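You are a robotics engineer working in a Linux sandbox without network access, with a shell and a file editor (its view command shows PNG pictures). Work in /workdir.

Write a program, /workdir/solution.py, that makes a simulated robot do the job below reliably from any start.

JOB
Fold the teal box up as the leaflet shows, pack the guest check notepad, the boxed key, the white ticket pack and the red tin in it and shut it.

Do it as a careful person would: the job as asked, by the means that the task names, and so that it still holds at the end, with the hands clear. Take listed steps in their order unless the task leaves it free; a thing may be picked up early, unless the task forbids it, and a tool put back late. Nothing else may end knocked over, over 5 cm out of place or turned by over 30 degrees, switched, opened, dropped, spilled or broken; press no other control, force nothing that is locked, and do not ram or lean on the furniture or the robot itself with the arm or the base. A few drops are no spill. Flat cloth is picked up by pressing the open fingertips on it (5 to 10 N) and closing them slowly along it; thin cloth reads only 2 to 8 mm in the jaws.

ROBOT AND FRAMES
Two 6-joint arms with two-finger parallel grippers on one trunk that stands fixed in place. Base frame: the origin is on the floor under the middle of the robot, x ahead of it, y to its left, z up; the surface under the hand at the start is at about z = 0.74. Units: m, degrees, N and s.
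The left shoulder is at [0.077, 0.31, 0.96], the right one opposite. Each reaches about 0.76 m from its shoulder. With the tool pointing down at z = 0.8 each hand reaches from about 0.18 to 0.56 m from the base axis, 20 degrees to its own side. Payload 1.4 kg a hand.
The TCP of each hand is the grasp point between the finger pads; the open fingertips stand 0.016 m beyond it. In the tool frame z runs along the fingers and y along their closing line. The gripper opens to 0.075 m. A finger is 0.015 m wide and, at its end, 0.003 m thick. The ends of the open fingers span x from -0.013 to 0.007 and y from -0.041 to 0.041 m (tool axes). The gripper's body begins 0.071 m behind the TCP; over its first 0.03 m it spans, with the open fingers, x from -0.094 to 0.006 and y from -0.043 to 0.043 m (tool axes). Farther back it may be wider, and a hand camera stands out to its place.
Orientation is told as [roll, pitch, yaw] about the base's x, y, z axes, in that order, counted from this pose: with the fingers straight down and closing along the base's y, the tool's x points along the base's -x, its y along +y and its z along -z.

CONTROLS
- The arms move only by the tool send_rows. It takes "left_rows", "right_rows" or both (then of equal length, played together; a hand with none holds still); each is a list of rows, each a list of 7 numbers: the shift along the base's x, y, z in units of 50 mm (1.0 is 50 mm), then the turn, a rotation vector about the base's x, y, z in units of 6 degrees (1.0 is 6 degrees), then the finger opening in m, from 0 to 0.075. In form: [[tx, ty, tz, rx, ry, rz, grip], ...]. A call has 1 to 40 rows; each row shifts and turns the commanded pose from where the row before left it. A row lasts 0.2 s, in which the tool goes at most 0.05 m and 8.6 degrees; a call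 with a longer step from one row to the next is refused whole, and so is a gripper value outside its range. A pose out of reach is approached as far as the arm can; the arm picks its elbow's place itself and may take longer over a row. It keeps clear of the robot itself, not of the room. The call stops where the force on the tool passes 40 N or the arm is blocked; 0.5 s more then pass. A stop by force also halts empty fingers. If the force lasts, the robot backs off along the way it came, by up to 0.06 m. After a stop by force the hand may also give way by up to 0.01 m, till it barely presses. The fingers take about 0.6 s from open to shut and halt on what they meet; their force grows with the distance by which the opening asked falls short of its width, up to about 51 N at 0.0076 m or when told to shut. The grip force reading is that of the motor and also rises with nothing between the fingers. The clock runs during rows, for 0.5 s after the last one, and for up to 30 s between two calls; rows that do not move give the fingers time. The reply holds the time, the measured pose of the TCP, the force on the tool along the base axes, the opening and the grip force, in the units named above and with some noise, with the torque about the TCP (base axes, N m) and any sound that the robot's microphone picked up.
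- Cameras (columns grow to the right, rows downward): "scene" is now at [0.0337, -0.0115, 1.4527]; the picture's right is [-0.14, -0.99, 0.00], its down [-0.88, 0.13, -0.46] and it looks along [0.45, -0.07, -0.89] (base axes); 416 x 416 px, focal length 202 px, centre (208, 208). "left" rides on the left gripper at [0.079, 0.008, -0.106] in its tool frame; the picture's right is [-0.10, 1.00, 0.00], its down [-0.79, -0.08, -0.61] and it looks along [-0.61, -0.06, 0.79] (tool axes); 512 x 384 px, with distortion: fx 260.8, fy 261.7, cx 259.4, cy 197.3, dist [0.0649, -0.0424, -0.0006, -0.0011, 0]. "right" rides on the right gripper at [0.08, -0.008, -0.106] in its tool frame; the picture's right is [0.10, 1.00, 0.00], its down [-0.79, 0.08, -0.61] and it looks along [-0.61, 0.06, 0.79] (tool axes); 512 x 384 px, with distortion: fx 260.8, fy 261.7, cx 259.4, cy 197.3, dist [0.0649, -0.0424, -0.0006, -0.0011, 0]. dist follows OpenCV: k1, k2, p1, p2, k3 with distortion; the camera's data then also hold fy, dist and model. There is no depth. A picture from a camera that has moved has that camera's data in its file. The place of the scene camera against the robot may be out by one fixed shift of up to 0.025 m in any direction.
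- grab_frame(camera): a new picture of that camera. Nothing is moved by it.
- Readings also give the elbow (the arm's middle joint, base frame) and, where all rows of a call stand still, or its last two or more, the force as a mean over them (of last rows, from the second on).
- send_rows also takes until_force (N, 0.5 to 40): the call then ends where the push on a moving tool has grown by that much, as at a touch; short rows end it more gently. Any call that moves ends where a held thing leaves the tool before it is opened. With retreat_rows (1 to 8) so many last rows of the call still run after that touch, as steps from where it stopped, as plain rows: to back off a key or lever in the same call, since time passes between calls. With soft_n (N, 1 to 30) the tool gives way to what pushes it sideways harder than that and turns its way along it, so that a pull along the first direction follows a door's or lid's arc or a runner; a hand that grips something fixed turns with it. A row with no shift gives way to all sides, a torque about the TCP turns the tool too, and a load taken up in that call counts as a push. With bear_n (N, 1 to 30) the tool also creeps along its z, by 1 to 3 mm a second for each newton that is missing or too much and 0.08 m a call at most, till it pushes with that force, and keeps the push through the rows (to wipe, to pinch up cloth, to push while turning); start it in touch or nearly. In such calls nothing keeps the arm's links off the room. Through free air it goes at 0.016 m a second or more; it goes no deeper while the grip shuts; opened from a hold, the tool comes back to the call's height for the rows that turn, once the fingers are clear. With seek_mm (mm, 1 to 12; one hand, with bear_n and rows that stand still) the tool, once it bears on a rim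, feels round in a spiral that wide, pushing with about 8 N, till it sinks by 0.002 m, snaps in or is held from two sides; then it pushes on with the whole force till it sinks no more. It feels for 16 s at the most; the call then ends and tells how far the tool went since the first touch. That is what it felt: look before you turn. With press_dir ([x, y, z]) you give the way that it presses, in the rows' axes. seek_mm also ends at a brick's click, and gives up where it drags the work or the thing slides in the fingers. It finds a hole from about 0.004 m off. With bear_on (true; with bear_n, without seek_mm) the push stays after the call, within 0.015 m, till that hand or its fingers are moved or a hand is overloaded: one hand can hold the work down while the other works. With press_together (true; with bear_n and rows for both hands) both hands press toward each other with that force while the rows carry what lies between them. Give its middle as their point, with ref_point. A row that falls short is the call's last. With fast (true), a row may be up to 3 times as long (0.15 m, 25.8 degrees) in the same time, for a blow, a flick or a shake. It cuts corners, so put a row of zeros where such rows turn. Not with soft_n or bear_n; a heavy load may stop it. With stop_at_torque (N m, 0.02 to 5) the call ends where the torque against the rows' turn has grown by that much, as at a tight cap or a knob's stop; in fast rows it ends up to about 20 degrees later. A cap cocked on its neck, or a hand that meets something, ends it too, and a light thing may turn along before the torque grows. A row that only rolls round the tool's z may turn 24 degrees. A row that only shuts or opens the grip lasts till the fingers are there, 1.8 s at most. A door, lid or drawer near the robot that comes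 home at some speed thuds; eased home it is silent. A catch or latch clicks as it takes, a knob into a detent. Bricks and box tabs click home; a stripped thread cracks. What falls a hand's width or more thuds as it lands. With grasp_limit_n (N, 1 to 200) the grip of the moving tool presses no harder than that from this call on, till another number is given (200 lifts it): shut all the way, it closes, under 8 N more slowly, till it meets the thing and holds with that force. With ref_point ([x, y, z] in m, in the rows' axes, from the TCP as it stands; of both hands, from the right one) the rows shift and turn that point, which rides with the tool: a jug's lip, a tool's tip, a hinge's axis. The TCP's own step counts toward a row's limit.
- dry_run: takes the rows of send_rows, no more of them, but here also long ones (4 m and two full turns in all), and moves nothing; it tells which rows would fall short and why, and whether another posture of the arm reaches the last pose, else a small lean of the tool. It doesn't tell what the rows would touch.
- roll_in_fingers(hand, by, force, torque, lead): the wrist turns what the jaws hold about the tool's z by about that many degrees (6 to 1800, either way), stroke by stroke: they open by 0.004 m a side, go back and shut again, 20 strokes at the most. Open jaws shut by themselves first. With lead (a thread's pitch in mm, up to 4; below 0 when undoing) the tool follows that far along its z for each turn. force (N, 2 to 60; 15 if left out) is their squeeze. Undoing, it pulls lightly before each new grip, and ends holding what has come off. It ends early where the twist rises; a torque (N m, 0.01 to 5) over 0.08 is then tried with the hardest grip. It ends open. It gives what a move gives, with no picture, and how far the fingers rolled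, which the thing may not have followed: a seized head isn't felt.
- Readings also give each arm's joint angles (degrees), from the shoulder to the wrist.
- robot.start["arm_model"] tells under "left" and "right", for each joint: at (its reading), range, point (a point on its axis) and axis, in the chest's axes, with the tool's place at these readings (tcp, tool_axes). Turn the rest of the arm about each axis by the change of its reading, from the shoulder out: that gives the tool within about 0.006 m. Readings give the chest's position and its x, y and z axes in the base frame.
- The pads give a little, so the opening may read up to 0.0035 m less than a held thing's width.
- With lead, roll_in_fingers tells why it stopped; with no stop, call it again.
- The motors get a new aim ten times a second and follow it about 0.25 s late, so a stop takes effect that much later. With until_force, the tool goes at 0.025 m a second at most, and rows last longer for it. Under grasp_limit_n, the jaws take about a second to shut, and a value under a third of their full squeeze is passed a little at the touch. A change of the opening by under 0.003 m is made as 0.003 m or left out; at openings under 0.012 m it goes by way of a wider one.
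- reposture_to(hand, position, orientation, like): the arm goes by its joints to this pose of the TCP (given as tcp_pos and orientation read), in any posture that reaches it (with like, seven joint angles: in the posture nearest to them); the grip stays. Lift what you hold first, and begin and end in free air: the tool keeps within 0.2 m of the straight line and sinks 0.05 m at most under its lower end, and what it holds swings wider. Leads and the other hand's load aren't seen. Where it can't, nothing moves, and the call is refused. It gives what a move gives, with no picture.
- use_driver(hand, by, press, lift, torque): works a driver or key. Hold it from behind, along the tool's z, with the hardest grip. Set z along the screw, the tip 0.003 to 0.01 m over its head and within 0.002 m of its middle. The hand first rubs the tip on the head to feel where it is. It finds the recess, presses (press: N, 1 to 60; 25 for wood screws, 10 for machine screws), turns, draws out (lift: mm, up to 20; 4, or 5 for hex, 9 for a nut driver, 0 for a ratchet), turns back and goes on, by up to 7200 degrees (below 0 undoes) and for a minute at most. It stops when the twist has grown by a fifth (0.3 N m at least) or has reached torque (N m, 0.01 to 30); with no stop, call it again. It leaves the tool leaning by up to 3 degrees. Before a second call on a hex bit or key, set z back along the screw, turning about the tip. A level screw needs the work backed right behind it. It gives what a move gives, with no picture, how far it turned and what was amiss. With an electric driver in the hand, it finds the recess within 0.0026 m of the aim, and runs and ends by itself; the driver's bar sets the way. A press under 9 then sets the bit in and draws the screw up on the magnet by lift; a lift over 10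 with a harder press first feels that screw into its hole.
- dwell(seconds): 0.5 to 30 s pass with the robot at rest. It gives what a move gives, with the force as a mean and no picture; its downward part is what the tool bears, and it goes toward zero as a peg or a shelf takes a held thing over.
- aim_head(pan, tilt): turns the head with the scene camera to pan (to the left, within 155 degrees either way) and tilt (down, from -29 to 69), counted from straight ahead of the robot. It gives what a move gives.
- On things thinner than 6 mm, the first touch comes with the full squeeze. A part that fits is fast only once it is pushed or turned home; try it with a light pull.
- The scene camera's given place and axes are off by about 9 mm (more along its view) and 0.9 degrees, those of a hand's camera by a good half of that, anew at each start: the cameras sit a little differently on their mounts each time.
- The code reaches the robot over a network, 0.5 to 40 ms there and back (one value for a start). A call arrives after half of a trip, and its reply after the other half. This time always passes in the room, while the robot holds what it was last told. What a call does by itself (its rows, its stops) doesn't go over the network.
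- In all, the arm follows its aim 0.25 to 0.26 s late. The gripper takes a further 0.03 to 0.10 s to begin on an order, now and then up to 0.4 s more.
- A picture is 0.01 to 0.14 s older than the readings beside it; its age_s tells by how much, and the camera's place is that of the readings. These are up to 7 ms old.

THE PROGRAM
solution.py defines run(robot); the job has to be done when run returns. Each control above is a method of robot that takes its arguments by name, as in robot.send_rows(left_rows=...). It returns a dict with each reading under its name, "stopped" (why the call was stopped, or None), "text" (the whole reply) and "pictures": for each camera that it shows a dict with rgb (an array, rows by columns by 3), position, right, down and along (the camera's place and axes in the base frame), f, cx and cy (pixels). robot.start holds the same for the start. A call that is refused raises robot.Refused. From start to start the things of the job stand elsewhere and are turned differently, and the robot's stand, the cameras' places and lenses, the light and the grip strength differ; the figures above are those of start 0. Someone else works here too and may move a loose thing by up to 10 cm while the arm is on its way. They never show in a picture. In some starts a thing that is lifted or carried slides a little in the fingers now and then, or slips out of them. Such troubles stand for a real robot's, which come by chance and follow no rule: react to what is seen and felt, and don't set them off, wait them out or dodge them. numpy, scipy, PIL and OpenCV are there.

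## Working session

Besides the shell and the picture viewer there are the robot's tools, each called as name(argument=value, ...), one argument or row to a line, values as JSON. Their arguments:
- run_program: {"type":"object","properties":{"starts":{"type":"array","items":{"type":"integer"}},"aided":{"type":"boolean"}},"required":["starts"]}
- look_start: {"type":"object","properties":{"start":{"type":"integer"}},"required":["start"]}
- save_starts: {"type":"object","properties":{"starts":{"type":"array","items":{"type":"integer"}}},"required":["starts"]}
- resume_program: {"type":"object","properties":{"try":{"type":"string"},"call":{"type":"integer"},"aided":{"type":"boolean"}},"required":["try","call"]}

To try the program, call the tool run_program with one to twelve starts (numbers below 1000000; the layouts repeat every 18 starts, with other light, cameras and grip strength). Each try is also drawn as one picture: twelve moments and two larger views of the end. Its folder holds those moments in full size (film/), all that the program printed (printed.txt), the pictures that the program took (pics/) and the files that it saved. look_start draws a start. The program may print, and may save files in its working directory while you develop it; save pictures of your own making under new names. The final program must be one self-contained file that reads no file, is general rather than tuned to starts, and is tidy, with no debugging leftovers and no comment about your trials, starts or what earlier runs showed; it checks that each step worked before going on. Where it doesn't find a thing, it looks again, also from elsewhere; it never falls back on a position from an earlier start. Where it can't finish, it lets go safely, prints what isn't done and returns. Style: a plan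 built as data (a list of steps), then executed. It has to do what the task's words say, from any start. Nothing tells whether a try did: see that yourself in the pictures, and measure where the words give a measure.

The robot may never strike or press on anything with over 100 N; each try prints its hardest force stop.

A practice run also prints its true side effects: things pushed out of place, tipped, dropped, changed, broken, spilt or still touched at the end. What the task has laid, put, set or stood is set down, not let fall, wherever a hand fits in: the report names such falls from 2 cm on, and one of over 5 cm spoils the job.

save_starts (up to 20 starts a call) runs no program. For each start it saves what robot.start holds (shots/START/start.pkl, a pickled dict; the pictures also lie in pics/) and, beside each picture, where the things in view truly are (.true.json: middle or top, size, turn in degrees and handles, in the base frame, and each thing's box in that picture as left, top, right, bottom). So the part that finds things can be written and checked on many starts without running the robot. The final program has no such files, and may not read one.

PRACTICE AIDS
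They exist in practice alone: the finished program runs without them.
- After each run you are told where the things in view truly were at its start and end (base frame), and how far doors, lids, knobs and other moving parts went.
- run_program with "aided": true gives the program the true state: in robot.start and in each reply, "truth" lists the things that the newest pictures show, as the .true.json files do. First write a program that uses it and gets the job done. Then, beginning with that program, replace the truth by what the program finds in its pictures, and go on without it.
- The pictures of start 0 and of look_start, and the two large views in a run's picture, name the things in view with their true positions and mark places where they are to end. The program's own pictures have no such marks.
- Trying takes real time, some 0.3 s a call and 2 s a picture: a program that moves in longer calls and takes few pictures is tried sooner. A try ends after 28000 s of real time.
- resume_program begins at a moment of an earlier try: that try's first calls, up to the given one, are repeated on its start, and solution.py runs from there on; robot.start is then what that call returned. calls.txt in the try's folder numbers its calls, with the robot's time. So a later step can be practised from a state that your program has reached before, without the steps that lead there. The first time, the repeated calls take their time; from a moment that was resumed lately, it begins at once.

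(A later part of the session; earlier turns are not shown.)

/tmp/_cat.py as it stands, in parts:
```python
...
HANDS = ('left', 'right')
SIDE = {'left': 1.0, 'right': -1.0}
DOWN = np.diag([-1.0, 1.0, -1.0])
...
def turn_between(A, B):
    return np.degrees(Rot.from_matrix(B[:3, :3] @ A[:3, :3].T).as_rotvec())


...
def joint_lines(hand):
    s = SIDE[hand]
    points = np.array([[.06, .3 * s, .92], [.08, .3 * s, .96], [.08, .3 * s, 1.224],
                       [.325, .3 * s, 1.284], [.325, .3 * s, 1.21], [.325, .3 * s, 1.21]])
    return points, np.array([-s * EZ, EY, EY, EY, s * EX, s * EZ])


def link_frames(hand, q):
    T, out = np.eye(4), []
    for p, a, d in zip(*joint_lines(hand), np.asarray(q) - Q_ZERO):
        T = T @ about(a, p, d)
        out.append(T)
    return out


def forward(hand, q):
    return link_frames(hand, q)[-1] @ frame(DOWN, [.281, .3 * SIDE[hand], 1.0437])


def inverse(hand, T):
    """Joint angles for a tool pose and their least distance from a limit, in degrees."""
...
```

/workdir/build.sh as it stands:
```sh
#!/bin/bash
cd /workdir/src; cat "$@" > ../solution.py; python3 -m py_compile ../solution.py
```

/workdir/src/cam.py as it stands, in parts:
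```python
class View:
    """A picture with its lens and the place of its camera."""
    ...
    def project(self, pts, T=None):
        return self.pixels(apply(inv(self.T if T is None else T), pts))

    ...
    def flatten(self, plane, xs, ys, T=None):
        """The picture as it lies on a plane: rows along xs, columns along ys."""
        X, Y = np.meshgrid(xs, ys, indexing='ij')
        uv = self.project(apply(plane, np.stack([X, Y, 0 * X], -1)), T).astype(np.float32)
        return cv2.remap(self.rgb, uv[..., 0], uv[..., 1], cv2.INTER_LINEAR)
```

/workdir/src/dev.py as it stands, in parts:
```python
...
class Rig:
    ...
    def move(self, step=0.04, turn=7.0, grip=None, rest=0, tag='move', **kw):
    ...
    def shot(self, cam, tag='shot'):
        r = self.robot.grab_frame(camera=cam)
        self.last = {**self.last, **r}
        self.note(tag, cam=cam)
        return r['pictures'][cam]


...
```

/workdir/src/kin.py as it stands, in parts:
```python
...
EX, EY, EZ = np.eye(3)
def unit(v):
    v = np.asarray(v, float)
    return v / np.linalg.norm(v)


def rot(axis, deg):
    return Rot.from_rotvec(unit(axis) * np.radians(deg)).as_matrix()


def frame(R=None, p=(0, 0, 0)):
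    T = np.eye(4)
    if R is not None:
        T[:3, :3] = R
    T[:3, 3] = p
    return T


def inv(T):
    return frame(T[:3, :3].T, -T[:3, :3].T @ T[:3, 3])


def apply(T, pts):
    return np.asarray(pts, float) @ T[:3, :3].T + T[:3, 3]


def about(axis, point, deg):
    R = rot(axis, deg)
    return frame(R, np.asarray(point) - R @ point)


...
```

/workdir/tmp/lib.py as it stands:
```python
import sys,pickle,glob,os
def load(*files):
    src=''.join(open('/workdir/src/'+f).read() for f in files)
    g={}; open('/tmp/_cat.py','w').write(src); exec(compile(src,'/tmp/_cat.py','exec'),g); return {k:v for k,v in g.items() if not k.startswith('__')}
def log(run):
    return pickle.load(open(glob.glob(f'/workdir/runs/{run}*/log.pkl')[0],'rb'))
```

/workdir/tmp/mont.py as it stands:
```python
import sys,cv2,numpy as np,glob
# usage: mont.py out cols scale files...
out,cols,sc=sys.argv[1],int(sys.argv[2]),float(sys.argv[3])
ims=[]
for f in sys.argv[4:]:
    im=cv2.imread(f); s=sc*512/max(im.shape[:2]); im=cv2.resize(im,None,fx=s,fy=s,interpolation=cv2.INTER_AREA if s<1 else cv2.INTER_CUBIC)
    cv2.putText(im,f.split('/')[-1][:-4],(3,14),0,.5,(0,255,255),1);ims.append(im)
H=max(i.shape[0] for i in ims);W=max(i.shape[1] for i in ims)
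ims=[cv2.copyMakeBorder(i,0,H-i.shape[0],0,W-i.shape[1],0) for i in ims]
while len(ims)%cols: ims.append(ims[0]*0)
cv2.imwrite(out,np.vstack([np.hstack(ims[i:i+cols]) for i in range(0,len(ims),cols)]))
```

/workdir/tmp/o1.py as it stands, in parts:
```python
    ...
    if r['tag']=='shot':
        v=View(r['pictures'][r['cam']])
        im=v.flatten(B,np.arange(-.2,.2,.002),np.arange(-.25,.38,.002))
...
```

View /workdir/tmp/a.png

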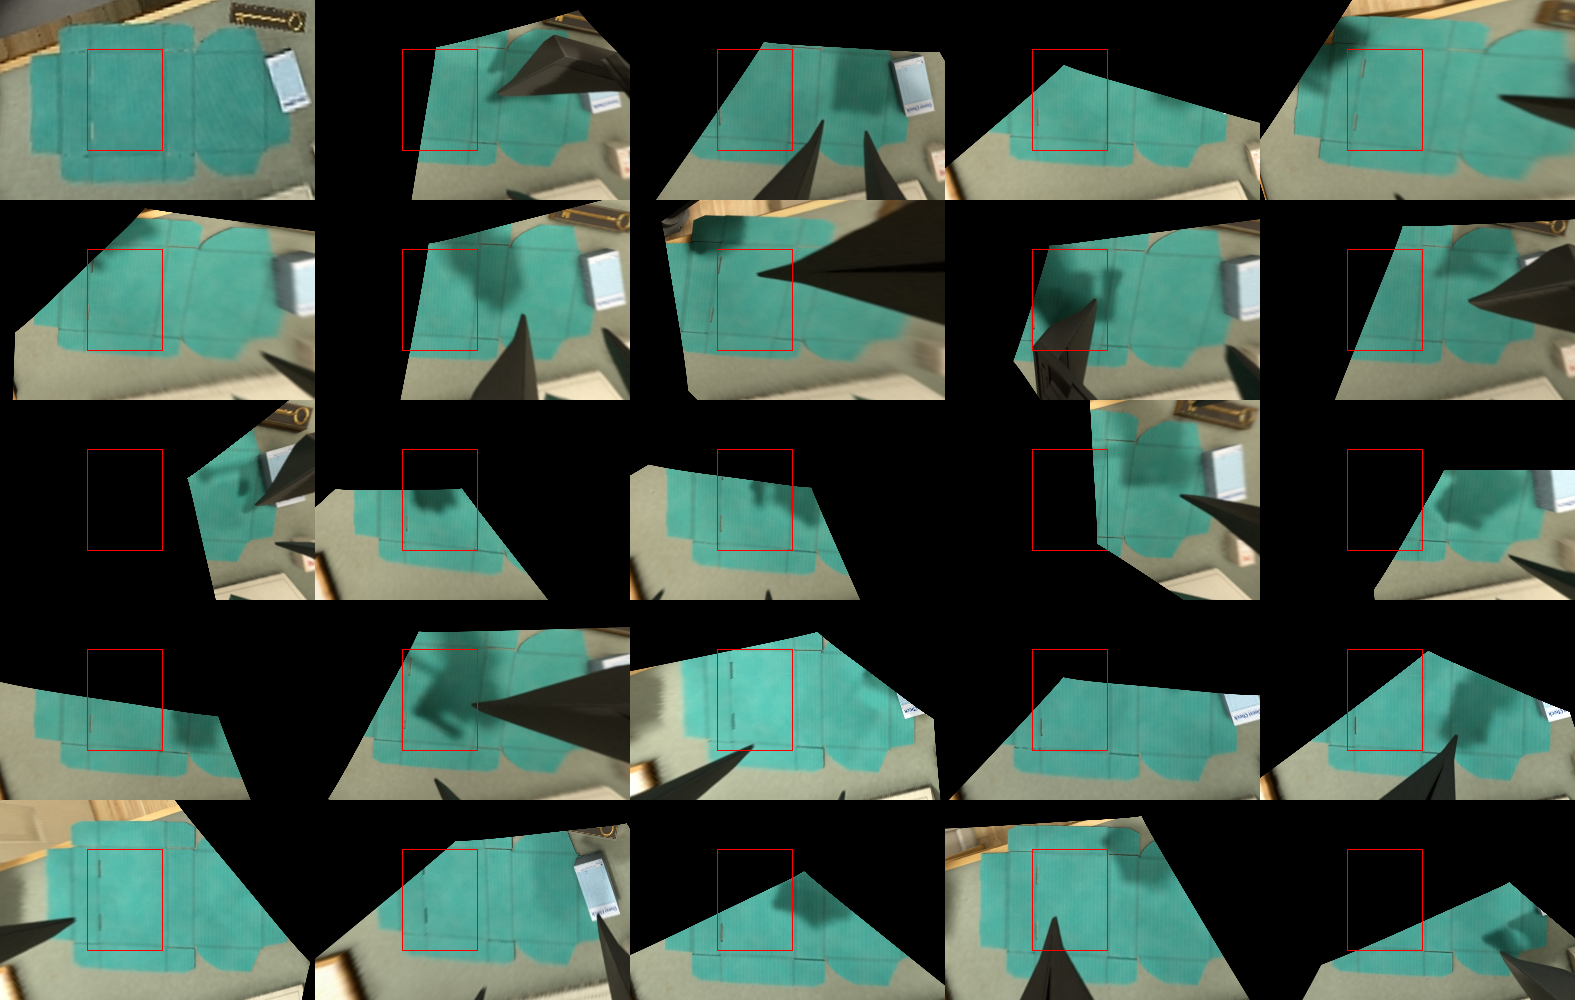

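```bash
cd /workdir/tmp; cat > o2.py <<'E'
from lib import *
globals().update(load('kin.py','cam.py'))
from scipy.optimize import least_squares, minimize
from scipy import ndimage as ni
L=log('004')
B=frame(rot(EZ,-18),[.387,-.188,.742])
V=[View(r['pictures'][r['cam']]) for r in L if r['tag']=='shot']
# rough outline
half=[(0,-.189),(.097,-.189),(.097,-.131),(.145,-.131),(.156,-.12),(.156,.12),(.145,.131),(.0975,.131),(.112,.14),(.135,.17),(.147,.21),(.147,.26),(.0975,.272),(.09,.319),(0,.319)]
poly=np.array(half+[(-x,y) for x,y in half[::-1]])
xs=np.arange(-.2,.2,.002);ys=np.arange(-.25,.38,.002)
M=np.zeros((len(xs),len(ys)),np.uint8);cv2.fillPoly(M,[np.int32(((poly-[-.2,-.25])/.002)[:,::-1]*16)],1,shift=4)
cre=[((s*.101,-.072),(s*.101,.072)) for s in(-1,1)]+[((-.1,y),(.1,y)) for y in(-.0745,.0747)]+[((-.095,y),(.095,y)) for y in(.1297,.2716)]+[((s*.0973,.14),(s*.0973,.26)) for s in(-1,1)]+[((s*.105,t*.0722),(s*.15,t*.0722)) for s in(-1,1) for t in(-1,1)]
cp=np.vstack([np.linspace(a,b,30) for a,b in cre]);cp=np.c_[cp,0*cp[:,0]]
def pert(x): return frame(Rot.from_rotvec(x[3:]*.05).as_matrix(),x[:3]*.01)
out=[];Ts={}
for k in [4,17,18,20,21,22,23,25,26,27,28,29,30,31,32]:
    v=V[k];im=v.rgb.astype(np.float32)
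    teal=((im[...,1]+im[...,2]-2*im[...,0])/(im.sum(2)+20)>.2).astype(np.float32)
    dark=im.max(2)<60
    X,Y=np.meshgrid(xs[::2],ys[::2],indexing='ij');P=np.stack([X,Y,0*X],-1).reshape(-1,3);m=cv2.GaussianBlur(M.astype(np.float32),(0,0),2)[::2,::2].ravel()
    tb=cv2.GaussianBlur(teal,(0,0),2)
    def res(x):
        uv=v.project(apply(B@pert(x),P));ok=(uv[:,0]>0)&(uv[:,0]<511)&(uv[:,1]>0)&(uv[:,1]<383)
        d=ni.map_coordinates(dark*1.,uv.T[::-1],order=1)
        return np.r_[(ni.map_coordinates(tb,uv.T[::-1],order=1,mode='nearest')-m)*ok*(1-d),x*.3]
    x=least_squares(res,np.zeros(6),diff_step=None,x_scale=1,jac=lambda x:np.array([(res(x+.05*e)-res(x-.05*e))/.1 for e in np.eye(6)]).T).x
    g=np.log(im[...,1]+10)
    for s in (3,1.5):
        rid=np.clip(cv2.GaussianBlur(g,(0,0),s)-cv2.GaussianBlur(g,(0,0),s*2),-.03,.03)*cv2.erode(teal,np.ones((7,7)))
        x=minimize(lambda x:ni.map_coordinates(rid,v.project(apply(B@pert(x),cp)).T[::-1],order=1).sum(),x,method='Nelder-Mead',options=dict(initial_simplex=x+np.vstack([np.zeros(6),np.eye(6)*.15]),maxfev=3000)).x
    Ts[k]=x
    o=v.flatten(B@pert(x),np.arange(-.17,.17,.0005),np.arange(-.21,.34,.0005)).astype(np.float32)
    out.append(o)
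    print(k,x.round(2))
o=np.array(out);ok=o.max(-1)>70
g=o/(np.array([np.median(i[(i[...,1]>i[...,0]*1.5)&(i[...,1]>70)],0) for i in o])[:,None,None])*[60,160,150]
g[~ok]=np.nan
m=np.clip(np.nan_to_num(np.nanmedian(g,0)),0,255).astype(np.uint8)
m=cv2.resize(m,None,fx=1.4,fy=1.4,interpolation=cv2.INTER_CUBIC);k=1.4/.0005
for y in np.arange(-.2,.34,.02):
    u=int((y+.21)*k);cv2.line(m,(u,0),(u,8),(0,0,0));cv2.putText(m,f'{y*1000:.0f}',(u-10,20),0,.4,(0,0,0))
for x in np.arange(-.16,.17,.02):
    u=int((x+.17)*k);cv2.line(m,(0,u),(8,u),(0,0,0));cv2.putText(m,f'{x*1000:.0f}',(10,u+4),0,.4,(0,0,0))
cv2.imwrite('a.png',m[...,::-1])
E
python3 o2.py 2>&1 | grep -v Warn
```

```text
4 [-0.67  1.63  0.49  1.14  1.67 -1.12]
17 [ 0.14 -0.22 -0.93  0.69  0.42 -0.26]
18 [ 0.57  0.59 -0.3   0.74  0.38 -0.26]
20 [-0.45  0.35 -0.86  0.71  0.44 -0.36]
21 [ 0.36  0.27 -1.4   0.66  0.61 -0.23]
22 [ 0.77  0.42  0.19  0.55 -0.02 -0.21]
23 [ 0.66  0.23  0.03  0.69  0.15 -0.32]
25 [ 0.52  0.33 -0.83  0.87  0.17 -0.26]
26 [-0.48  0.05 -0.25  0.93  0.05 -0.7 ]
27 [ 0.23 -0.32  0.96  0.62  0.1  -0.31]
28 [-0.78  0.08 -0.17  0.71  0.13 -0.49]
29 [-0.82 -0.09 -0.93  1.24  0.54 -0.71]
30 [ 0.12  0.09 -0.31  0.73  0.2  -0.3 ]
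31 [-0.18 -0.38 -0.38  0.6   0.27 -0.25]
32 [-1.55  0.71  0.45 -1.03 -1.91  1.88]
```

View /workdir/tmp/a.png

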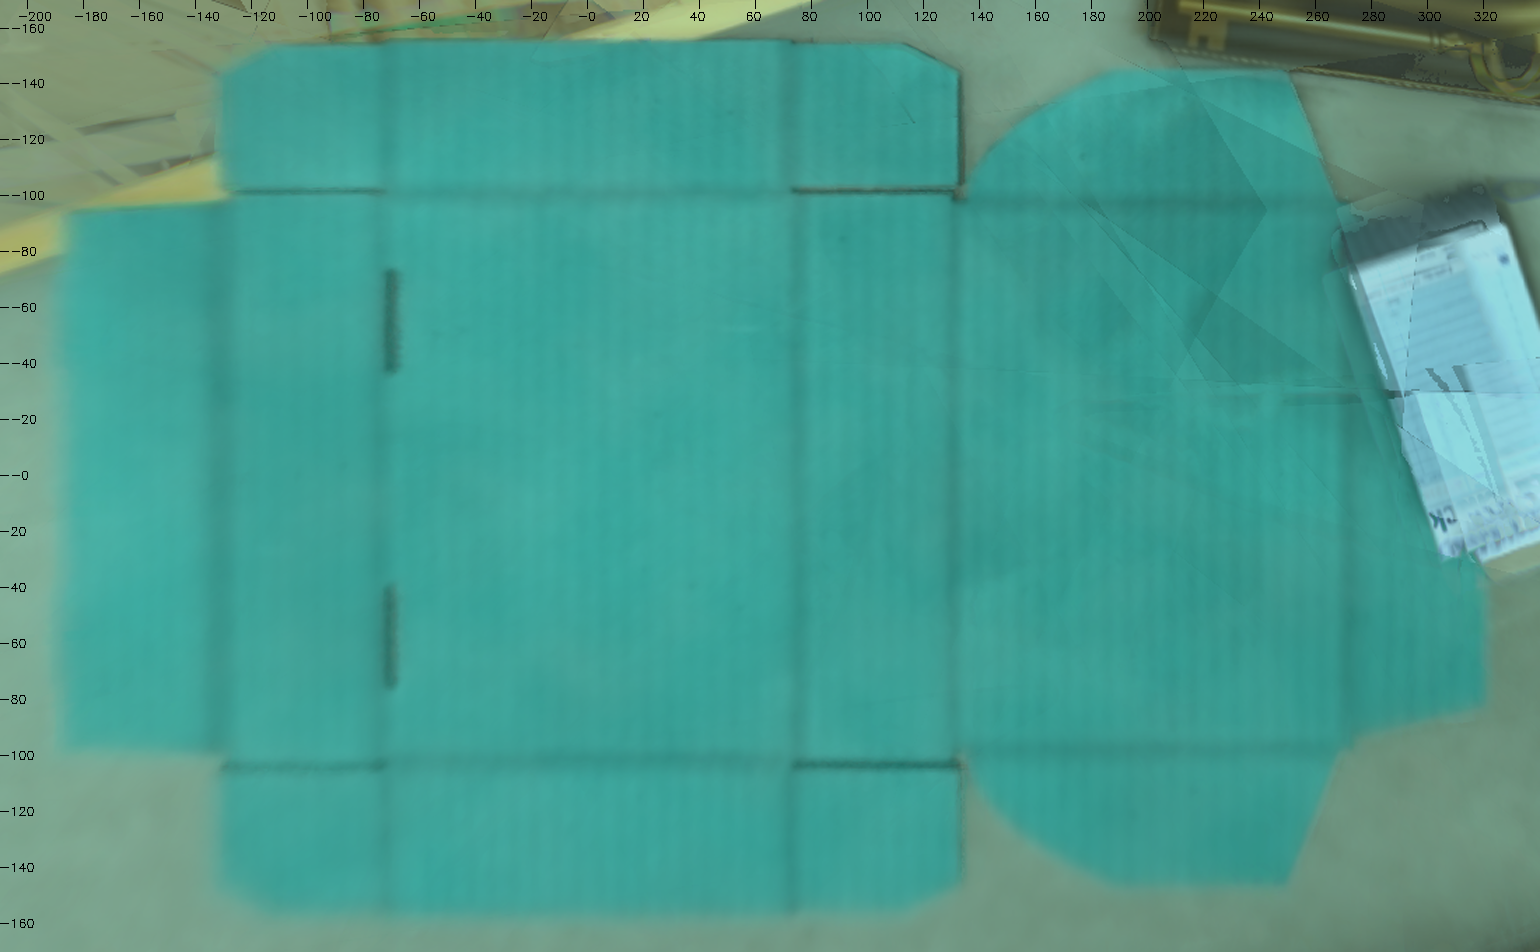

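```bash
cd /workdir; cat > src/box.py <<'E'


# The box, in its own frame: origin under the middle of the floor panel, y toward the lid, z up.
CARD = 0.002
HX, HY, WALL = 0.101, 0.0745, 0.055
EAR_Y, EAR_END = 0.0722, 0.131
LID_Y, LID_END, LID_X = 0.1297, 0.2716, 0.0973
TOP_Y, INNER_Y, INNER_END = -0.1296, -0.134, -0.1875
WING_X, FLAP_END = 0.1455, 0.3195


def _panels():
    """name: (parent, point on the crease, axis of the crease, outline as it lies flat)."""
    def strip(x0, y0, x1, y1):
        return [(-x0, y0), (x0, y0), (x1, y1), (-x1, y1)]
    P = {'floor': (None, None, None, strip(HX, -HY, HX, HY)),
         'front': ('floor', (0, -HY), -EX, strip(HX, -HY, HX, TOP_Y)),
         'top': ('front', (0, TOP_Y), -EX, strip(.099, TOP_Y, .099, INNER_Y)),
         'inner': ('top', (0, INNER_Y), -EX, strip(.099, INNER_Y, .096, INNER_END)),
         'back': ('floor', (0, HY), EX, strip(HX, HY, HX, LID_Y)),
         'lid': ('back', (0, LID_Y), EX, strip(LID_X, LID_Y, LID_X, LID_END)),
         'flap': ('lid', (0, LID_END), EX, strip(.095, LID_END, .082, FLAP_END))}
    wing = [(LID_X, .1335), (.112, .1425), (.1245, .155), (.1365, .171), (WING_X, .190), (WING_X, .251), (LID_X, .270)]
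    ear = [(.1035, EAR_Y), (.155, EAR_Y), (.155, .113), (.144, EAR_END), (.1035, EAR_END)]
    for s, n in ((-1, '-'), (1, '+')):
        P['side' + n] = ('floor', (s * HX, 0), -s * EY, [(s * HX, -EAR_Y), (s * .156, -EAR_Y), (s * .156, EAR_Y), (s * HX, EAR_Y)])
        P['wing' + n] = ('lid', (s * LID_X, 0), -s * EY, [(s * x, y) for x, y in wing])
        for t, e in ((-1, 'front ear'), (1, 'back ear')):
            P[e + n] = ('side' + n, (0, t * EAR_Y), t * EX, [(s * x, t * y) for x, y in ear])
    return P


PANELS = _panels()
FLAT = {name: 0.0 for name in PANELS if name != 'floor'}


def panel_frames(angles):
    """For each panel, the motion that takes it from lying flat to where it is folded."""
    F = {'floor': np.eye(4)}
    for name, (parent, point, axis, _) in PANELS.items():
        if parent:
            F[name] = F[parent] @ about(axis, [*point, CARD / 2], angles[name])
    return F
E
cat > tmp/flatfit.py <<'E'
from lib import *
globals().update(load('kin.py','cam.py','box.py'))
from scipy.optimize import least_squares
from scipy import ndimage as ni
def samples():
    half=[(0,INNER_END),(.096,INNER_END),(.099,INNER_Y),None,(.1035,-EAR_END),(.144,-EAR_END),(.155,-.113),(.155,-EAR_Y),None,(.156,-EAR_Y),(.156,EAR_Y),None,(.155,EAR_Y),(.155,.113),(.144,EAR_END),(.112,EAR_END),None,(.112, .1425), (.1245, .155), (.1365, .171), (WING_X, .190), (WING_X, .251), (LID_X, .270),None,(.095,LID_END),(.082,FLAP_END),(0,FLAP_END)]
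    P,N,K,I=[],[],[],[]
    def add(a,b,kind,i):
        for s in(-1,1):
            A,Bp=np.array(a)*[s,1],np.array(b)*[s,1];n=max(int(np.linalg.norm(Bp-A)/.005),1);d=unit(Bp-A)
            for t in (np.arange(n)+.5)/n:
                P.append([*(A+t*(Bp-A)),0]);N.append([d[1]*s,-d[0]*s,0]);K.append(kind);I.append(i)
    for i,(a,b) in enumerate(zip(half,half[1:])):
        if a and b: add(a,b,0,i)
    for i,(a,b) in enumerate([((HX,-.07),(HX,.07)),((0,-HY),(.03,-HY)),((0,HY),(.097,HY)),((0,LID_Y),(.093,LID_Y)),((0,LID_END),(.09,LID_END)),((LID_X,.14),(LID_X,.265)),((.106,EAR_Y),(.15,EAR_Y)),((.106,-EAR_Y),(.15,-EAR_Y)),((.1022,.078),(.1022,.127)),((.1022,-.078),(.1022,-.127)),((.041,-.0695),(.072,-.0695))]): add(a,b,1,100+i)
    return map(np.array,(P,N,K,I))
P,N,K,I=samples()
def pert(x): return frame(Rot.from_rotvec(x[3:]*.05).as_matrix(),x[:3]*.01)
def fit(v,B,x=np.zeros(6)):
    im=v.rgb.astype(np.float32)
    sm=cv2.GaussianBlur(im,(0,0),.7)
    teal=(sm[...,1]+sm[...,2]-2*sm[...,0])/(sm.sum(2)+20)
    g=np.log(sm[...,1]+10); dark=sm.max(2)<55
    for it,(w,sig) in enumerate([(30,8),(20,5),(12,3),(8,2),(5,1),(4,.7),(3,.5),(3,.5)]):
        T=B@pert(x);uv=v.project(apply(T,P));n=v.project(apply(T,P+N*.001))-uv
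        t=v.project(apply(T,P+np.cross(N,EZ)*.001))-uv;t/=np.linalg.norm(t,axis=1)[:,None]+1e-9
        n-=t*(n*t).sum(1)[:,None];scale=np.linalg.norm(n,axis=1)+1e-9;n/=scale[:,None]
        o=np.arange(-w-4,w+4.1,.5);S=uv[:,None]+n[:,None]*o[:,None]
        ok=(uv[:,0]>4)&(uv[:,0]<v.rgb.shape[1]-5)&(uv[:,1]>4)&(uv[:,1]<v.rgb.shape[0]-5)
        def prof(a): return np.mean([ni.map_coordinates(a,[S[...,1]+k*t[:,1:],S[...,0]+k*t[:,:1]],order=1,mode='nearest') for k in(-1.5,0,1.5)],0)
        pt,pg,pd=prof(teal),prof(g),prof(dark*1.)
        e=-ni.gaussian_filter1d(pt,2,axis=1,order=1)*(ni.maximum_filter1d(pd,13,axis=1)<.3)*(np.roll(pt,6,1)>.2)
        r=ni.gaussian_filter1d(pg,2.5,axis=1,order=2)*(ni.minimum_filter1d(pt,13,axis=1)>.12)*(ni.maximum_filter1d(pd,13,axis=1)<.3)
        sc=np.where(K[:,None]==0,e/.012,r/.0012)[:,8:-8];j=sc[:,1:-1].argmax(1)+1;a=np.arange(len(j))
        y0,y1,y2=sc[a,j-1],sc[a,j],sc[a,j+1];d=o[8:-8][j]+.5*np.clip(.5*(y0-y2)/(y0-2*y1+y2-1e-9),-1,1)
        ok&=(y1>1)&((K==0)|(w<=5))
        tg=uv+n*d[:,None]
        f=lambda x:np.r_[((v.project(apply(B@pert(x),P[ok]))-tg[ok])*n[ok]).sum(1),x*.1]
        s=least_squares(f,x,loss='cauchy',f_scale=sig);x=s.x
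    res=-f(x)[:-6];J=s.jac
    return x,res/scale[ok],I[ok],np.median(abs(res)),J.T@J
if __name__=='__main__':
    L=log('004');B=frame(rot(EZ,-18),[.387,-.188,.742]);R={};out=[]
    for k,r in enumerate(L):
        if r['tag']=='shot':
            v=View(r['pictures'][r['cam']]);x,res,ii,m,H=fit(v,B)
            print(r['cam'],x.round(2),len(res),round(m,2),np.sqrt(np.diag(np.linalg.inv(H))).round(2)[[0,3]])
            if m<.5 and r['cam']!='scene':
                for a,b in zip(ii,res): R.setdefault(a,[]).append(b)
                out.append((k,x,H))
    print({int(k):(round(float(np.median(v)),2),len(v)) for k,v in sorted(R.items())})
    pickle.dump(out,open('fit004.pkl','wb'))
E
cd tmp; python3 flatfit.py
```

```text
scene [-0.28  0.44  1.43 -0.17  0.31  0.17] 550 0.15 [0.1  0.13]
right [-1.09 -0.35 -1.11  0.17  1.11 -1.28] 279 0.3 [0.04 0.04]
right [-1.16 -0.59 -0.5   0.08  1.32 -1.4 ] 254 0.29 [0.04 0.04]
right [-1.1  -0.09 -0.65  0.29  1.37 -1.14] 282 0.2 [0.05 0.04]
right [-0.69  1.45  0.6   1.03  1.73 -1.13] 486 0.28 [0.02 0.03]
right [-1.04  0.5  -0.92  0.61  1.78 -0.71] 419 0.22 [0.03 0.03]
right [-1.67 -0.13 -0.47  0.06  2.06 -0.99] 314 0.26 [0.04 0.04]
right [-1.03  0.23 -1.    0.55  1.92 -0.95] 348 0.22 [0.02 0.03]
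right [-0.53  0.01  0.07  0.28  2.2  -1.06] 279 0.25 [0.04 0.03]
right [-1.18 -0.36 -1.23  0.18  1.05 -1.18] 297 0.27 [0.06 0.06]
right [-1.55 -0.55 -1.18  0.25  1.52 -0.86] 98 0.25 [0.16 0.14]
right [ 0.37  0.4  -0.24  0.84  1.07 -0.85] 182 0.19 [0.06 0.07]
right [ 0.16 -0.12 -0.38  0.5   0.81 -1.13] 225 0.18 [0.07 0.04]
right [-2.27 -0.92 -0.39 -0.47  1.87 -1.12] 247 0.32 [0.05 0.06]
right [ 1.49  0.57 -3.72  1.65  0.18  0.6 ] 142 0.48 [0.42 0.29]
right [-0.18  0.1  -0.24  0.31  0.82 -1.44] 225 0.23 [0.07 0.09]
right [-0.86  0.45 -0.23  0.29  1.42 -1.4 ] 317 0.31 [0.04 0.06]
left [ 0.05 -0.13 -0.89  0.7   0.4  -0.25] 340 0.16 [0.04 0.02]
left [ 0.58  0.59 -0.31  0.75  0.27 -0.19] 292 0.21 [0.06 0.03]
left [ 0.13  0.21 -0.26  0.83  0.42 -0.47] 256 0.25 [0.04 0.03]
left [-0.4   0.34 -0.88  0.69  0.38 -0.3 ] 475 0.22 [0.02 0.03]
left [ 0.51  0.22 -1.46  0.66  0.52 -0.13] 394 0.21 [0.05 0.03]
left [ 0.72  0.28  0.32  0.68  0.12 -0.02] 257 0.2 [0.05 0.04]
left [ 0.66  0.23  0.1   0.62  0.14 -0.34] 432 0.27 [0.02 0.03]
left [ 0.33  0.18 -0.69  0.68  0.39 -0.31] 213 0.23 [0.04 0.04]
left [ 0.41  0.32 -0.81  0.85  0.17 -0.34] 413 0.25 [0.05 0.03]
left [ 0.85  0.66 -0.59  0.88  0.39  0.07] 122 0.29 [0.16 0.08]
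left [ 0.33 -0.45  0.89  0.66 -0.05 -0.13] 203 0.16 [0.02 0.03]
left [-0.8   0.08 -0.16  0.69  0.14 -0.5 ] 321 0.31 [0.02 0.03]
left [-0.53 -0.01 -0.68  0.97  0.24 -0.38] 167 0.42 [0.05 0.06]
left [ 0.16  0.11 -0.29  0.7   0.17 -0.27] 433 0.21 [0.02 0.03]
left [-0.16 -0.32 -0.36  0.64  0.28 -0.22] 346 0.21 [0.02 0.02]
left [-0.65 -0.24  0.31  0.51 -0.13 -0.18] 131 0.35 [0.09 0.07]
{0: (-0.26, 368), 1: (-0.57, 245), 4: (0.35, 209), 5: (-0.41, 106), 6: (-0.49, 213), 9: (-0.09, 834), 12: (-0.48, 277), 13: (0.03, 137), 14: (1.08, 245), 17: (2.3, 126), 18: (1.41, 155), 19: (0.72, 146), 20: (-0.02, 403), 21: (-2.23, 334), 24: (-1.08, 201), 25: (0.21, 220), 100: (-0.01, 911), 101: (0.28, 166), 102: (-0.09, 814), 103: (-0.22, 729), 104: (-0.03, 351), 105: (0.23, 861), 106: (0.05, 266), 107: (0.02, 216), 108: (0.35, 299), 109: (-0.79, 246), 110: (1.72, 111)}
```

```bash
cd /workdir; sed -i 's/wing = \[.*/wing = [(LID_X, .1335), (.1135, .1405), (.126, .1535), (.137, .170), (WING_X, .189), (WING_X, .2487), (LID_X, .2675)]/; s/strip(.095, LID_END, .082, FLAP_END)/strip(.094, LID_END, .081, FLAP_END)/; s/strip(.099, INNER_Y, .096, INNER_END)/strip(.0985, INNER_Y, .0955, INNER_END)/; s/(.155, EAR_Y), (.155, .113)/(.1545, EAR_Y), (.1545, .113)/; s/0.0722, 0.131/0.0722, 0.1313/; s/-0.1875/-0.1873/' src/box.py
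cd tmp; python3 - <<'E'
s=open('flatfit.py').read()
s=s.replace("(.096,INNER_END),(.099,INNER_Y)","(.0955,INNER_END),(.0985,INNER_Y)").replace(".155,",".1545,").replace("(.112, .1425), (.1245, .155), (.1365, .171), (WING_X, .190), (WING_X, .251), (LID_X, .270),None,(.095,LID_END),(.082,FLAP_END)","(.1135, .1405), (.126, .1535), (.137, .170), (WING_X, .189), (WING_X, .2487), (LID_X, .2675),None,(.094,LID_END),(.081,FLAP_END)").replace("-.0695","-.0712")
open('flatfit.py','w').write(s)
E
python3 flatfit.py | tail -1; cat > errfit.py <<'E'
from flatfit import *
np.set_printoptions(precision=2,suppress=True,linewidth=200)
L=log('004');B=frame(rot(EZ,-18),[.387,-.188,.742]);F=pickle.load(open('fit004.pkl','rb'))
def torques(h,q):
    fr=link_frames(h,q);s=SIDE[h];pts,ax=joint_lines(h)
    com=[(1,[.08,.3*s,1.09],1.47),(2,[.2,.3*s,1.278],.98),(3,[.36,.3*s,1.27],.47),(4,[.325,.3*s,1.21],.4),(5,[.3,.3*s,1.14],.75)]
    t=np.zeros(6)
    for j in range(6):
        p=apply(fr[j],pts[j]);a=fr[j][:3,:3]@ax[j]
        for l,c,m in com:
            if l>=j: t[j]+=a@np.cross(apply(fr[l],c)-p,[0,0,-9.81*m])
    return t
for h in HANDS:
    D=[]
    for k,x,H in F:
        r=L[k]
        if r['cam']!=h: continue
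        v=View(r['pictures'][h]);q=np.array(r[h+'_joint angles'])[[0,1,3,4,5,6]]
        Tt=frame(Rot.from_euler('xyz',r[h+'_orientation'],degrees=True).as_matrix()@DOWN,r[h+'_tcp_pos'])
        q=inverse(h,Tt)[0]
        qp=np.array(L[k-2][h+'_joint angles'])[[0,1,3,4,5,6]]
        D.append((q,inv(Tt)@v.T,inv(B@pert(x))@v.T,H,torques(h,q),v.T,x,np.sign(q-qp)))
    for mode in ['off','off+sag','off+sag+bl','off+sag+bl+dir']:
        def model(p,d):
            dq=p[:6].copy()
            if 'sag' in mode: dq+=p[15:21]*d[4]
            if 'bl' in mode: dq+=p[21:27]*np.tanh(d[4]/.05)
            if 'dir' in mode: dq+=p[27:33]*d[7]
            T=forward(h,d[0]+dq)
            return T, T@d[1]@frame(Rot.from_rotvec(np.radians(p[9:12])).as_matrix(),p[6:9]/1000)
        def errs(p):
            Bx=B@frame(rot(EZ,p[14]),[p[12]/1000,p[13]/1000,0]);o=[]
            for d in D:
                T,C=model(p,d);E=inv(B)@d[5]@inv(C)@Bx
                o.append(np.r_[E[:3,3]/.01,Rot.from_matrix(E[:3,:3]).as_rotvec()/.05]-d[6])
            return np.array(o)
        def f(p):
            e=errs(p)
            return np.r_[np.concatenate([np.linalg.cholesky(np.linalg.inv(np.linalg.inv(d[3])+np.eye(6)*.03**2)).T@x for d,x in zip(D,e)]),p[:6]/3,p[6:9]/4,p[9:12]/.5,p[12:14]/.5,p[14]/.4,p[15:]/2]
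        s=least_squares(f,np.zeros(33),loss='soft_l1',f_scale=2);p=s.x;e=errs(p)
        print(h,mode,'cost',round(s.cost),'med mm',np.median(abs(e[:,:3]),0)*10,'deg',np.median(abs(e[:,3:]),0)*2.86)
        print('   off',p[:6],'cam',p[6:12],'box',p[12:15],'\n   sag',p[15:21],'bl',p[21:27],'dir',p[27:])
    print(np.array([np.r_[(model(p,d)[0][:3,3]-forward(h,d[0])[:3,3])*1000,turn_between(forward(h,d[0]),model(p,d)[0]),d[4]] for d in D[:6]]))
E
python3 errfit.py
```

```text
{0: (-0.17, 370), 1: (-0.18, 244), 4: (0.18, 208), 5: (-0.35, 106), 6: (-0.14, 215), 9: (-0.2, 835), 12: (-0.1, 277), 13: (0.05, 137), 14: (0.58, 244), 17: (0.24, 126), 18: (-0.04, 116), 19: (0.05, 144), 20: (-0.08, 373), 21: (-0.31, 337), 24: (-0.32, 198), 25: (0.08, 220), 100: (-0.07, 912), 101: (0.29, 169), 102: (-0.08, 815), 103: (-0.17, 730), 104: (0.16, 352), 105: (0.2, 862), 106: (0.1, 267), 107: (0.07, 216), 108: (0.36, 299), 109: (-0.69, 245), 110: (0.09, 111)}
left off cost 232 med mm [0.62 0.39 1.19] deg [0.21 0.25 0.09]
   off [-0.48  0.11  1.12 -2.45 -1.74  0.58] cam [ 3.02 -2.27 -7.25 -0.28  0.04 -0.05] box [ 1.91 -0.82 -0.36] 
   sag [0. 0. 0. 0. 0. 0.] bl [0. 0. 0. 0. 0. 0.] dir [0. 0. 0. 0. 0. 0.]
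left off+sag cost 161 med mm [0.52 0.38 1.06] deg [0.17 0.19 0.09]
   off [-0.54 -1.46  0.37 -2.97 -1.88  0.45] cam [ 2.42 -1.58 -6.55 -0.07  0.14  0.06] box [-0.21  0.24 -0.45] 
   sag [-0.    0.07  0.38 -0.31 -0.22  0.08] bl [0. 0. 0. 0. 0. 0.] dir [0. 0. 0. 0. 0. 0.]
left off+sag+bl cost 161 med mm [0.51 0.36 1.06] deg [0.18 0.19 0.09]
   off [-0.54 -1.01  0.25 -2.1  -1.88  0.45] cam [ 2.43 -1.57 -6.56 -0.08  0.15  0.06] box [-0.23  0.25 -0.44] 
   sag [-0.    0.07  0.38 -0.32 -0.35 -0.29] bl [ 0.   -0.45  0.11 -0.86  0.02  0.03] dir [0. 0. 0. 0. 0. 0.]
left off+sag+bl+dir cost 137 med mm [0.57 0.39 0.81] deg [0.18 0.22 0.09]
   off [-0.52 -0.85 -0.05 -2.   -1.82  0.27] cam [ 2.57 -1.9  -6.85 -0.12  0.07 -0.05] box [ 0.41 -0.21 -0.63] 
   sag [ 0.    0.08  0.33  0.13 -0.25  0.46] bl [ 0.   -0.38 -0.02 -0.86 -0.03 -0.04] dir [-0.04 -0.04  0.1   0.12  0.   -0.03]
[[ 0.11 -1.51 -1.35 -2.25 -0.27 -0.16  0.    9.46  5.47  0.7   0.04 -0.01]
 [ 0.5  -1.83 -3.86 -2.1   0.37 -0.19  0.    9.17  5.8   0.73 -0.1   0.01]
 [ 2.51 -4.15 -7.2  -2.19  0.42  0.48  0.   13.36  5.43  0.18 -0.11  0.05]
 [ 1.81 -3.39 -4.23 -2.24 -0.1   0.12  0.    9.74  5.72  0.47  0.04 -0.01]
 [-0.28 -2.47  1.1  -2.26 -0.96 -0.32  0.    6.71  5.03  0.69  0.15 -0.06]
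 [ 0.34 -0.62 -2.48 -1.86  0.59 -0.41  0.   11.76  6.    0.92  0.07 -0.08]]
right off cost 206 med mm [0.39 0.63 0.68] deg [0.14 0.17 0.16]
   off [ 1.27 -0.79  0.71 -2.69  1.82 -3.63] cam [-1.13 -3.77 -4.73 -0.21 -0.61 -0.5 ] box [4.27 0.73 0.46] 
   sag [0. 0. 0. 0. 0. 0.] bl [0. 0. 0. 0. 0. 0.] dir [0. 0. 0. 0. 0. 0.]
right off+sag cost 158 med mm [0.42 0.53 0.51] deg [0.11 0.11 0.15]
   off [ 1.75 -1.53  1.1  -3.02  2.02 -3.63] cam [-2.01 -2.75 -6.16 -0.23 -0.44 -0.4 ] box [1.51 0.46 0.99] 
   sag [-0.    0.06  0.07 -0.22 -0.31  1.73] bl [0. 0. 0. 0. 0. 0.] dir [0. 0. 0. 0. 0. 0.]
right off+sag+bl cost 152 med mm [0.44 0.54 0.54] deg [0.1  0.09 0.1 ]
   off [ 1.7  -0.99  0.67 -2.87  2.01 -3.64] cam [-1.99 -2.81 -5.97 -0.24 -0.45 -0.4 ] box [2.03 0.53 0.92] 
   sag [ 0.    0.06  0.07 -0.22 -0.81 -0.76] bl [ 0.   -0.44  0.3  -0.1   0.12  0.27] dir [0. 0. 0. 0. 0. 0.]
right off+sag+bl+dir cost 134 med mm [0.3  0.48 0.5 ] deg [0.14 0.1  0.14]
   off [ 1.56 -0.98  0.78 -2.53  2.01 -3.63] cam [-1.76 -2.89 -5.47 -0.23 -0.46 -0.4 ] box [3.01 0.61 0.76] 
   sag [-0.    0.07 -0.   -0.04 -0.79 -0.38] bl [ 0.   -0.43  0.34 -0.37  0.07  0.31] dir [-0.08 -0.04  0.02  0.06 -0.06  0.1 ]
[[ 4.02  7.82  5.45 -1.32 -2.19  3.99  0.    9.39  4.92  0.12 -0.33  0.11]
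 [ 0.36  6.63  0.1  -0.81 -3.47  4.84  0.   10.26  5.42  0.32  0.14 -0.03]
 [ 0.97  6.38  2.62 -1.52 -3.05  4.1   0.    8.84  5.81  0.58  0.01 -0.04]
 [ 7.64 -4.28 -1.31 -4.32 -3.29  4.41  0.    2.73  5.56  0.38  0.11 -0.02]
 [ 7.55 -0.23  4.02 -2.7  -4.05  3.    0.    1.37  5.88  0.84  0.    0.  ]
 [ 2.5   2.73 -2.21 -1.22 -5.21  3.95  0.    6.66  5.36  0.45  0.3  -0.1 ]]
```

```bash
cd /workdir; cat > src/e2.py <<'E'


def main(rig):
    home = {h: frame(rot(EZ, 30 * SIDE[h]) @ DOWN, [.28, .48 * SIDE[h], .98]) for h in HANDS}
    rig.move(left=home['left'])
    R = lambda yaw: frame(rot(EZ, yaw) @ DOWN, [.36, -.06, .93])
    rig.move(right=R(0), grip={'right': 0.0})
    Lr = rot(EZ, -90) @ rot(EY, -70) @ DOWN
    Lp = frame(Lr, [.36, .07, 1.02])
    print(inverse('left', Lp))
    best = None
    for x in np.arange(.25, .45, .02):
        for az in range(-100, -30, 5):
            for tilt in range(55, 90, 5):
                Lr = rot(EZ, az) @ rot(EY, -tilt) @ DOWN
                look = Lr @ unit([-.3, 0, .95])
                T = frame(Lr, np.array([.37, -.06, .98]) - look * .25 - Lr @ [.08, 0, -.106])
                m = inverse('left', T)[1]
                if m > 5 and (best is None or tilt - abs(az + 70) > best[0]):
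                    best = (tilt - abs(az + 70), az, tilt, T)
    print(best)
    rig.move(left=best[3], rest=1)
    for yaw, g in ((20, 0), (65, 0), (110, 0), (110, .075), (20, .075), (-25, .075), (-70, .075), (-70, 0)):
        rig.move(right=R(yaw), grip={'right': g}, rest=2)
        rig.shot('left')
    rig.move(left=home['left'], right=R(0))
    P = np.array([.36, -.22, .0])
    for rx, ry in ((0, 0), (0, -20), (0, -40), (0, -55), (0, 12), (20, 0), (40, 0), (55, 0), (-20, 0), (-40, 0)):
        Rr = rot(EX, rx) @ rot(EY, ry) @ DOWN
        rig.move(right=frame(Rr, P + [0, 0, .79]))
        r = rig.move(right=frame(Rr, P + [0, 0, .735]), step=.003, until_force=5)
        print(rx, ry, r['right_tcp_pos'], r['right_orientation'], r['right_contact_force'], r['stopped'])
        rig.shot('right')
        rig.move(right=frame(Rr, P + [0, 0, .79]))
E
./build.sh kin.py dev.py e2.py
```

```text
(no output)
```

run_program(
  starts=[15],
)

```text
start 15: the program ran to its end; ended at 87 s after 60 calls; force stops 0; side effects: none; picture: runs/005_start15/film.png
truly, at the start (base frame, m): teal box middle [0.387, -0.188, 0.741], turned -18.0 degrees; guest check notepad middle [0.439, 0.121, 0.75], turned -90.0 degrees; teal box inside top [0.387, -0.186, 0.742], turned -18.0 degrees; boxed key middle [0.315, 0.125, 0.748], turned 63.0 degrees; white ticket pack middle [0.612, 0.144, 0.748], turned 91.0 degrees; red tin middle [0.598, 0.233, 0.748], turned 119.0 degrees; teal box left back ear middle [0.297, -0.051, 0.741], turned to 0.0 degrees (shut 90.0, open 0.0); teal box left side middle [0.265, -0.147, 0.741], turned to 0.0 degrees (shut 90.0, open 0.0); teal box back wall middle [0.419, -0.09, 0.741], turned to -0.0 degrees (shut 90.0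, open 0.0); teal box left lid wing middle [0.338, 0.044, 0.741], turned to 0.0 degrees (shut 90.0, open 0.0); teal box lid middle [0.449, 0.003, 0.741], turned to -0.0 degrees (shut 90.0, open 0.0); teal box left front ear middle [0.233, -0.244, 0.741], turned to 0.0 degrees (shut 90.0, open 0.0); teal box front wall middle [0.355, -0.285, 0.741], turned to -0.0 degrees (shut 90.0, open 0.0); teal box wall top middle [0.346, -0.313, 0.741], turned to -0.0 degrees (shut 90.0, open 0.0); teal box right back ear middle [0.54, -0.131, 0.741], turned to 0.0 degrees (shut 90.0, open 0.0); teal box right side middle [0.509, -0.228, 0.741], turned to -0.0 degrees (shut 90.0, open 0.0)
truly, at the end (base frame, m): teal box middle [0.388, -0.187, 0.741], turned -18.0 degrees; guest check notepad middle [0.439, 0.122, 0.75], turned -89.0 degrees; teal box inside top [0.388, -0.186, 0.742], turned -18.0 degrees; boxed key middle [0.315, 0.125, 0.748], turned 63.0 degrees; white ticket pack middle [0.612, 0.144, 0.748], turned 91.0 degrees; red tin middle [0.598, 0.233, 0.748], turned 119.0 degrees; teal box front wall middle [0.356, -0.284, 0.741], turned to 0.6 degrees (shut 90.0, open 0.0); teal box wall top middle [0.347, -0.313, 0.742], turned to 0.1 degrees (shut 90.0, open 0.0); teal box left side middle [0.265, -0.147, 0.741], turned to 0.0 degrees (shut 90.0, open 0.0); teal box inner wall middle [0.338, -0.341, 0.742], turned to 0.0 degrees (shut 90.0, open 0.0); teal box left front ear middle [0.234, -0.244, 0.741], turned to 0.1 degrees (shut 90.0, open 0.0); teal box back wall middle [0.419, -0.09, 0.741], turned to 0.0 degrees (shut 90.0, open 0.0); teal box right side middle [0.51, -0.227, 0.741], turned to 0.6 degrees (shut 90.0, open 0.0); teal box right front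 ear middle [0.478, -0.323, 0.742], turned to 1.3 degrees (shut 90.0, open 0.0); teal box left back ear middle [0.297, -0.051, 0.741], turned to 0.0 degrees (shut 90.0, open 0.0); teal box lid middle [0.45, 0.004, 0.741], turned to -0.0 degrees (shut 90.0, open 0.0)
truly, parts that move: teal box left back ear turns from 90 (shut) to 0 (open) degrees: 0 at the start, 0 to 0 on the way, 0 at the end; teal box left side turns from 90 (shut) to 0 (open) degrees: 0 at the start, -3.1 to 0 on the way, 0 at the end; teal box back wall turns from 90 (shut) to 0 (open) degrees: -0 at the start, -1.6 to -0 on the way, 0 at the end; teal box left lid wing turns from 90 (shut) to 0 (open) degrees: 0 at the start, 0 to 0 on the way, 0 at the end; teal box lid turns from 90 (shut) to 0 (open) degrees: -0 at the start, -0 to 0.2 on the way, -0 at the end; teal box left front ear turns from 90 (shut) to 0 (open) degrees: 0 at the start, 0 to 0.1 on the way, 0.1 at the end; teal box front wall turns from 90 (shut) to 0 (open) degrees: -0 at the start, -0 to 0.7 on the way, 0.6 at the end; teal box wall top turns from 90 (shut) to 0 (open) degrees: -0 at the start, -0 to 0.1 on the way, 0.1 at the end
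ch as was asked; the commanded pose now lies on the row's line, as far along as the tool got
move ["stopped in row 15 (right hand): the force on the tool changed by as much as was asked; the commanded pose now lies on the row's line, as far along as the tool got"]
0 12 [0.3608, -0.22, 0.7614] [-0.6, 12.0, -0.1] [-0.9, 0.0, 1.6] stopped in row 15 (right hand): the force on the tool changed by as much as was asked; the commanded pose now lies on the row's line, as far along as the tool got
move ["stopped in row 13 (right hand): the force on the tool changed by as much as was asked; the commanded pose now lies on the row's line, as far along as the tool got"]
20 0 [0.3607, -0.2203, 0.7605] [20.1, 0.0, 0.0] [1.4, 0.2, -0.5] stopped in row 13 (right hand): the force on the tool changed by as much as was asked; the commanded pose now lies on the row's line, as far along as the tool got
move ["stopped in row 13 (right hand): the force on the tool changed by as much as was asked; the commanded pose now lies on the row's line, as far along as the tool got"]
40 0 [0.3597, -0.2197, 0.762] [40.1, -0.1, -0.1] [-0.4, 0.4, 0.2] stopped in row 13 (right hand): the force on the tool changed by as much as was asked; the commanded pose now lies on the row's line, as far along as the tool got
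move ["stopped in row 12 (right hand): the force on the tool changed by as much as was asked; the commanded pose now lies on the row's line, as far along as the tool got"]
55 0 [0.3607, -0.2183, 0.763] [55.8, 0.0, -0.1] [0.7, -0.1, -0.9] stopped in row 12 (right hand): the force on the tool changed by as much as was asked; the commanded pose now lies on the row's line, as far along as the tool got
move ["stopped in row 15 (right hand): the force on the tool changed by as much as was asked; the commanded pose now lies on the row's line, as far along as the tool got"]
-20 0 [0.3589, -0.2216, 0.7563] [-20.6, 0.0, 0.4] [1.6, 0.9, -0.1] stopped in row 15 (right hand): the force on the tool changed by as much as was asked; the commanded pose now lies on the row's line, as far along as the tool got
move ["stopped in row 16 (right hand): the force on the tool changed by as much as was asked; the commanded pose now lies on the row's line, as far along as the tool got"]
-40 0 [0.3594, -0.2193, 0.7551] [-40.0, 0.1, -0.2] [-0.1, 0.5, 0.1] stopped in row 16 (right hand): the force on the tool changed by as much as was asked; the commanded pose now lies on the row's line, as far along as the tool got
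```

```bash
cd /workdir; grep -v "^move" runs/005_start15/printed.txt | cut -c1-90; python3 tmp/mont.py tmp/a.png 3 1 $(ls runs/005_start15/pics/*left.png | tail -8)
```

```text
(array([ 1.64848910e+01, -8.29135185e-02,  1.14678533e+02,  2.74632952e+01,
        2.57014328e+01, -4.91326010e+01]), np.float64(23.70143277524376))
(85, -70, 85, array([[-0.02980902,  0.93969262,  0.34071865,  0.32503094],
       [ 0.08189961,  0.34202014, -0.93611681,  0.06355147],
       [-0.9961947 ,  0.        , -0.08715574,  0.99623825],
       [ 0.        ,  0.        ,  0.        ,  1.        ]]))
0 0 [0.3597, -0.2208, 0.7576] [-0.3, 0.0, 0.0] [-0.2, 0.6, 0.3] stopped in row 15 (right h
0 -20 [0.3604, -0.2193, 0.7542] [0.4, -19.8, 0.2] [-0.3, 0.2, -0.4] stopped in row 15 (rig
0 -40 [0.3608, -0.2194, 0.7489] [0.0, -40.4, 0.0] [0.3, -0.8, 1.3] stopped in row 16 (righ
0 -55 [0.3578, -0.2213, 0.7482] [0.1, -54.7, -0.1] [-0.8, 0.7, 1.4] stopped in row 17 (rig
0 12 [0.3608, -0.22, 0.7614] [-0.6, 12.0, -0.1] [-0.9, 0.0, 1.6] stopped in row 15 (right 
20 0 [0.3607, -0.2203, 0.7605] [20.1, 0.0, 0.0] [1.4, 0.2, -0.5] stopped in row 13 (right 
40 0 [0.3597, -0.2197, 0.762] [40.1, -0.1, -0.1] [-0.4, 0.4, 0.2] stopped in row 13 (right
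55 0 [0.3607, -0.2183, 0.763] [55.8, 0.0, -0.1] [0.7, -0.1, -0.9] stopped in row 12 (right
-20 0 [0.3589, -0.2216, 0.7563] [-20.6, 0.0, 0.4] [1.6, 0.9, -0.1] stopped in row 15 (righ
-40 0 [0.3594, -0.2193, 0.7551] [-40.0, 0.1, -0.2] [-0.1, 0.5, 0.1] stopped in row 16 (rig
```

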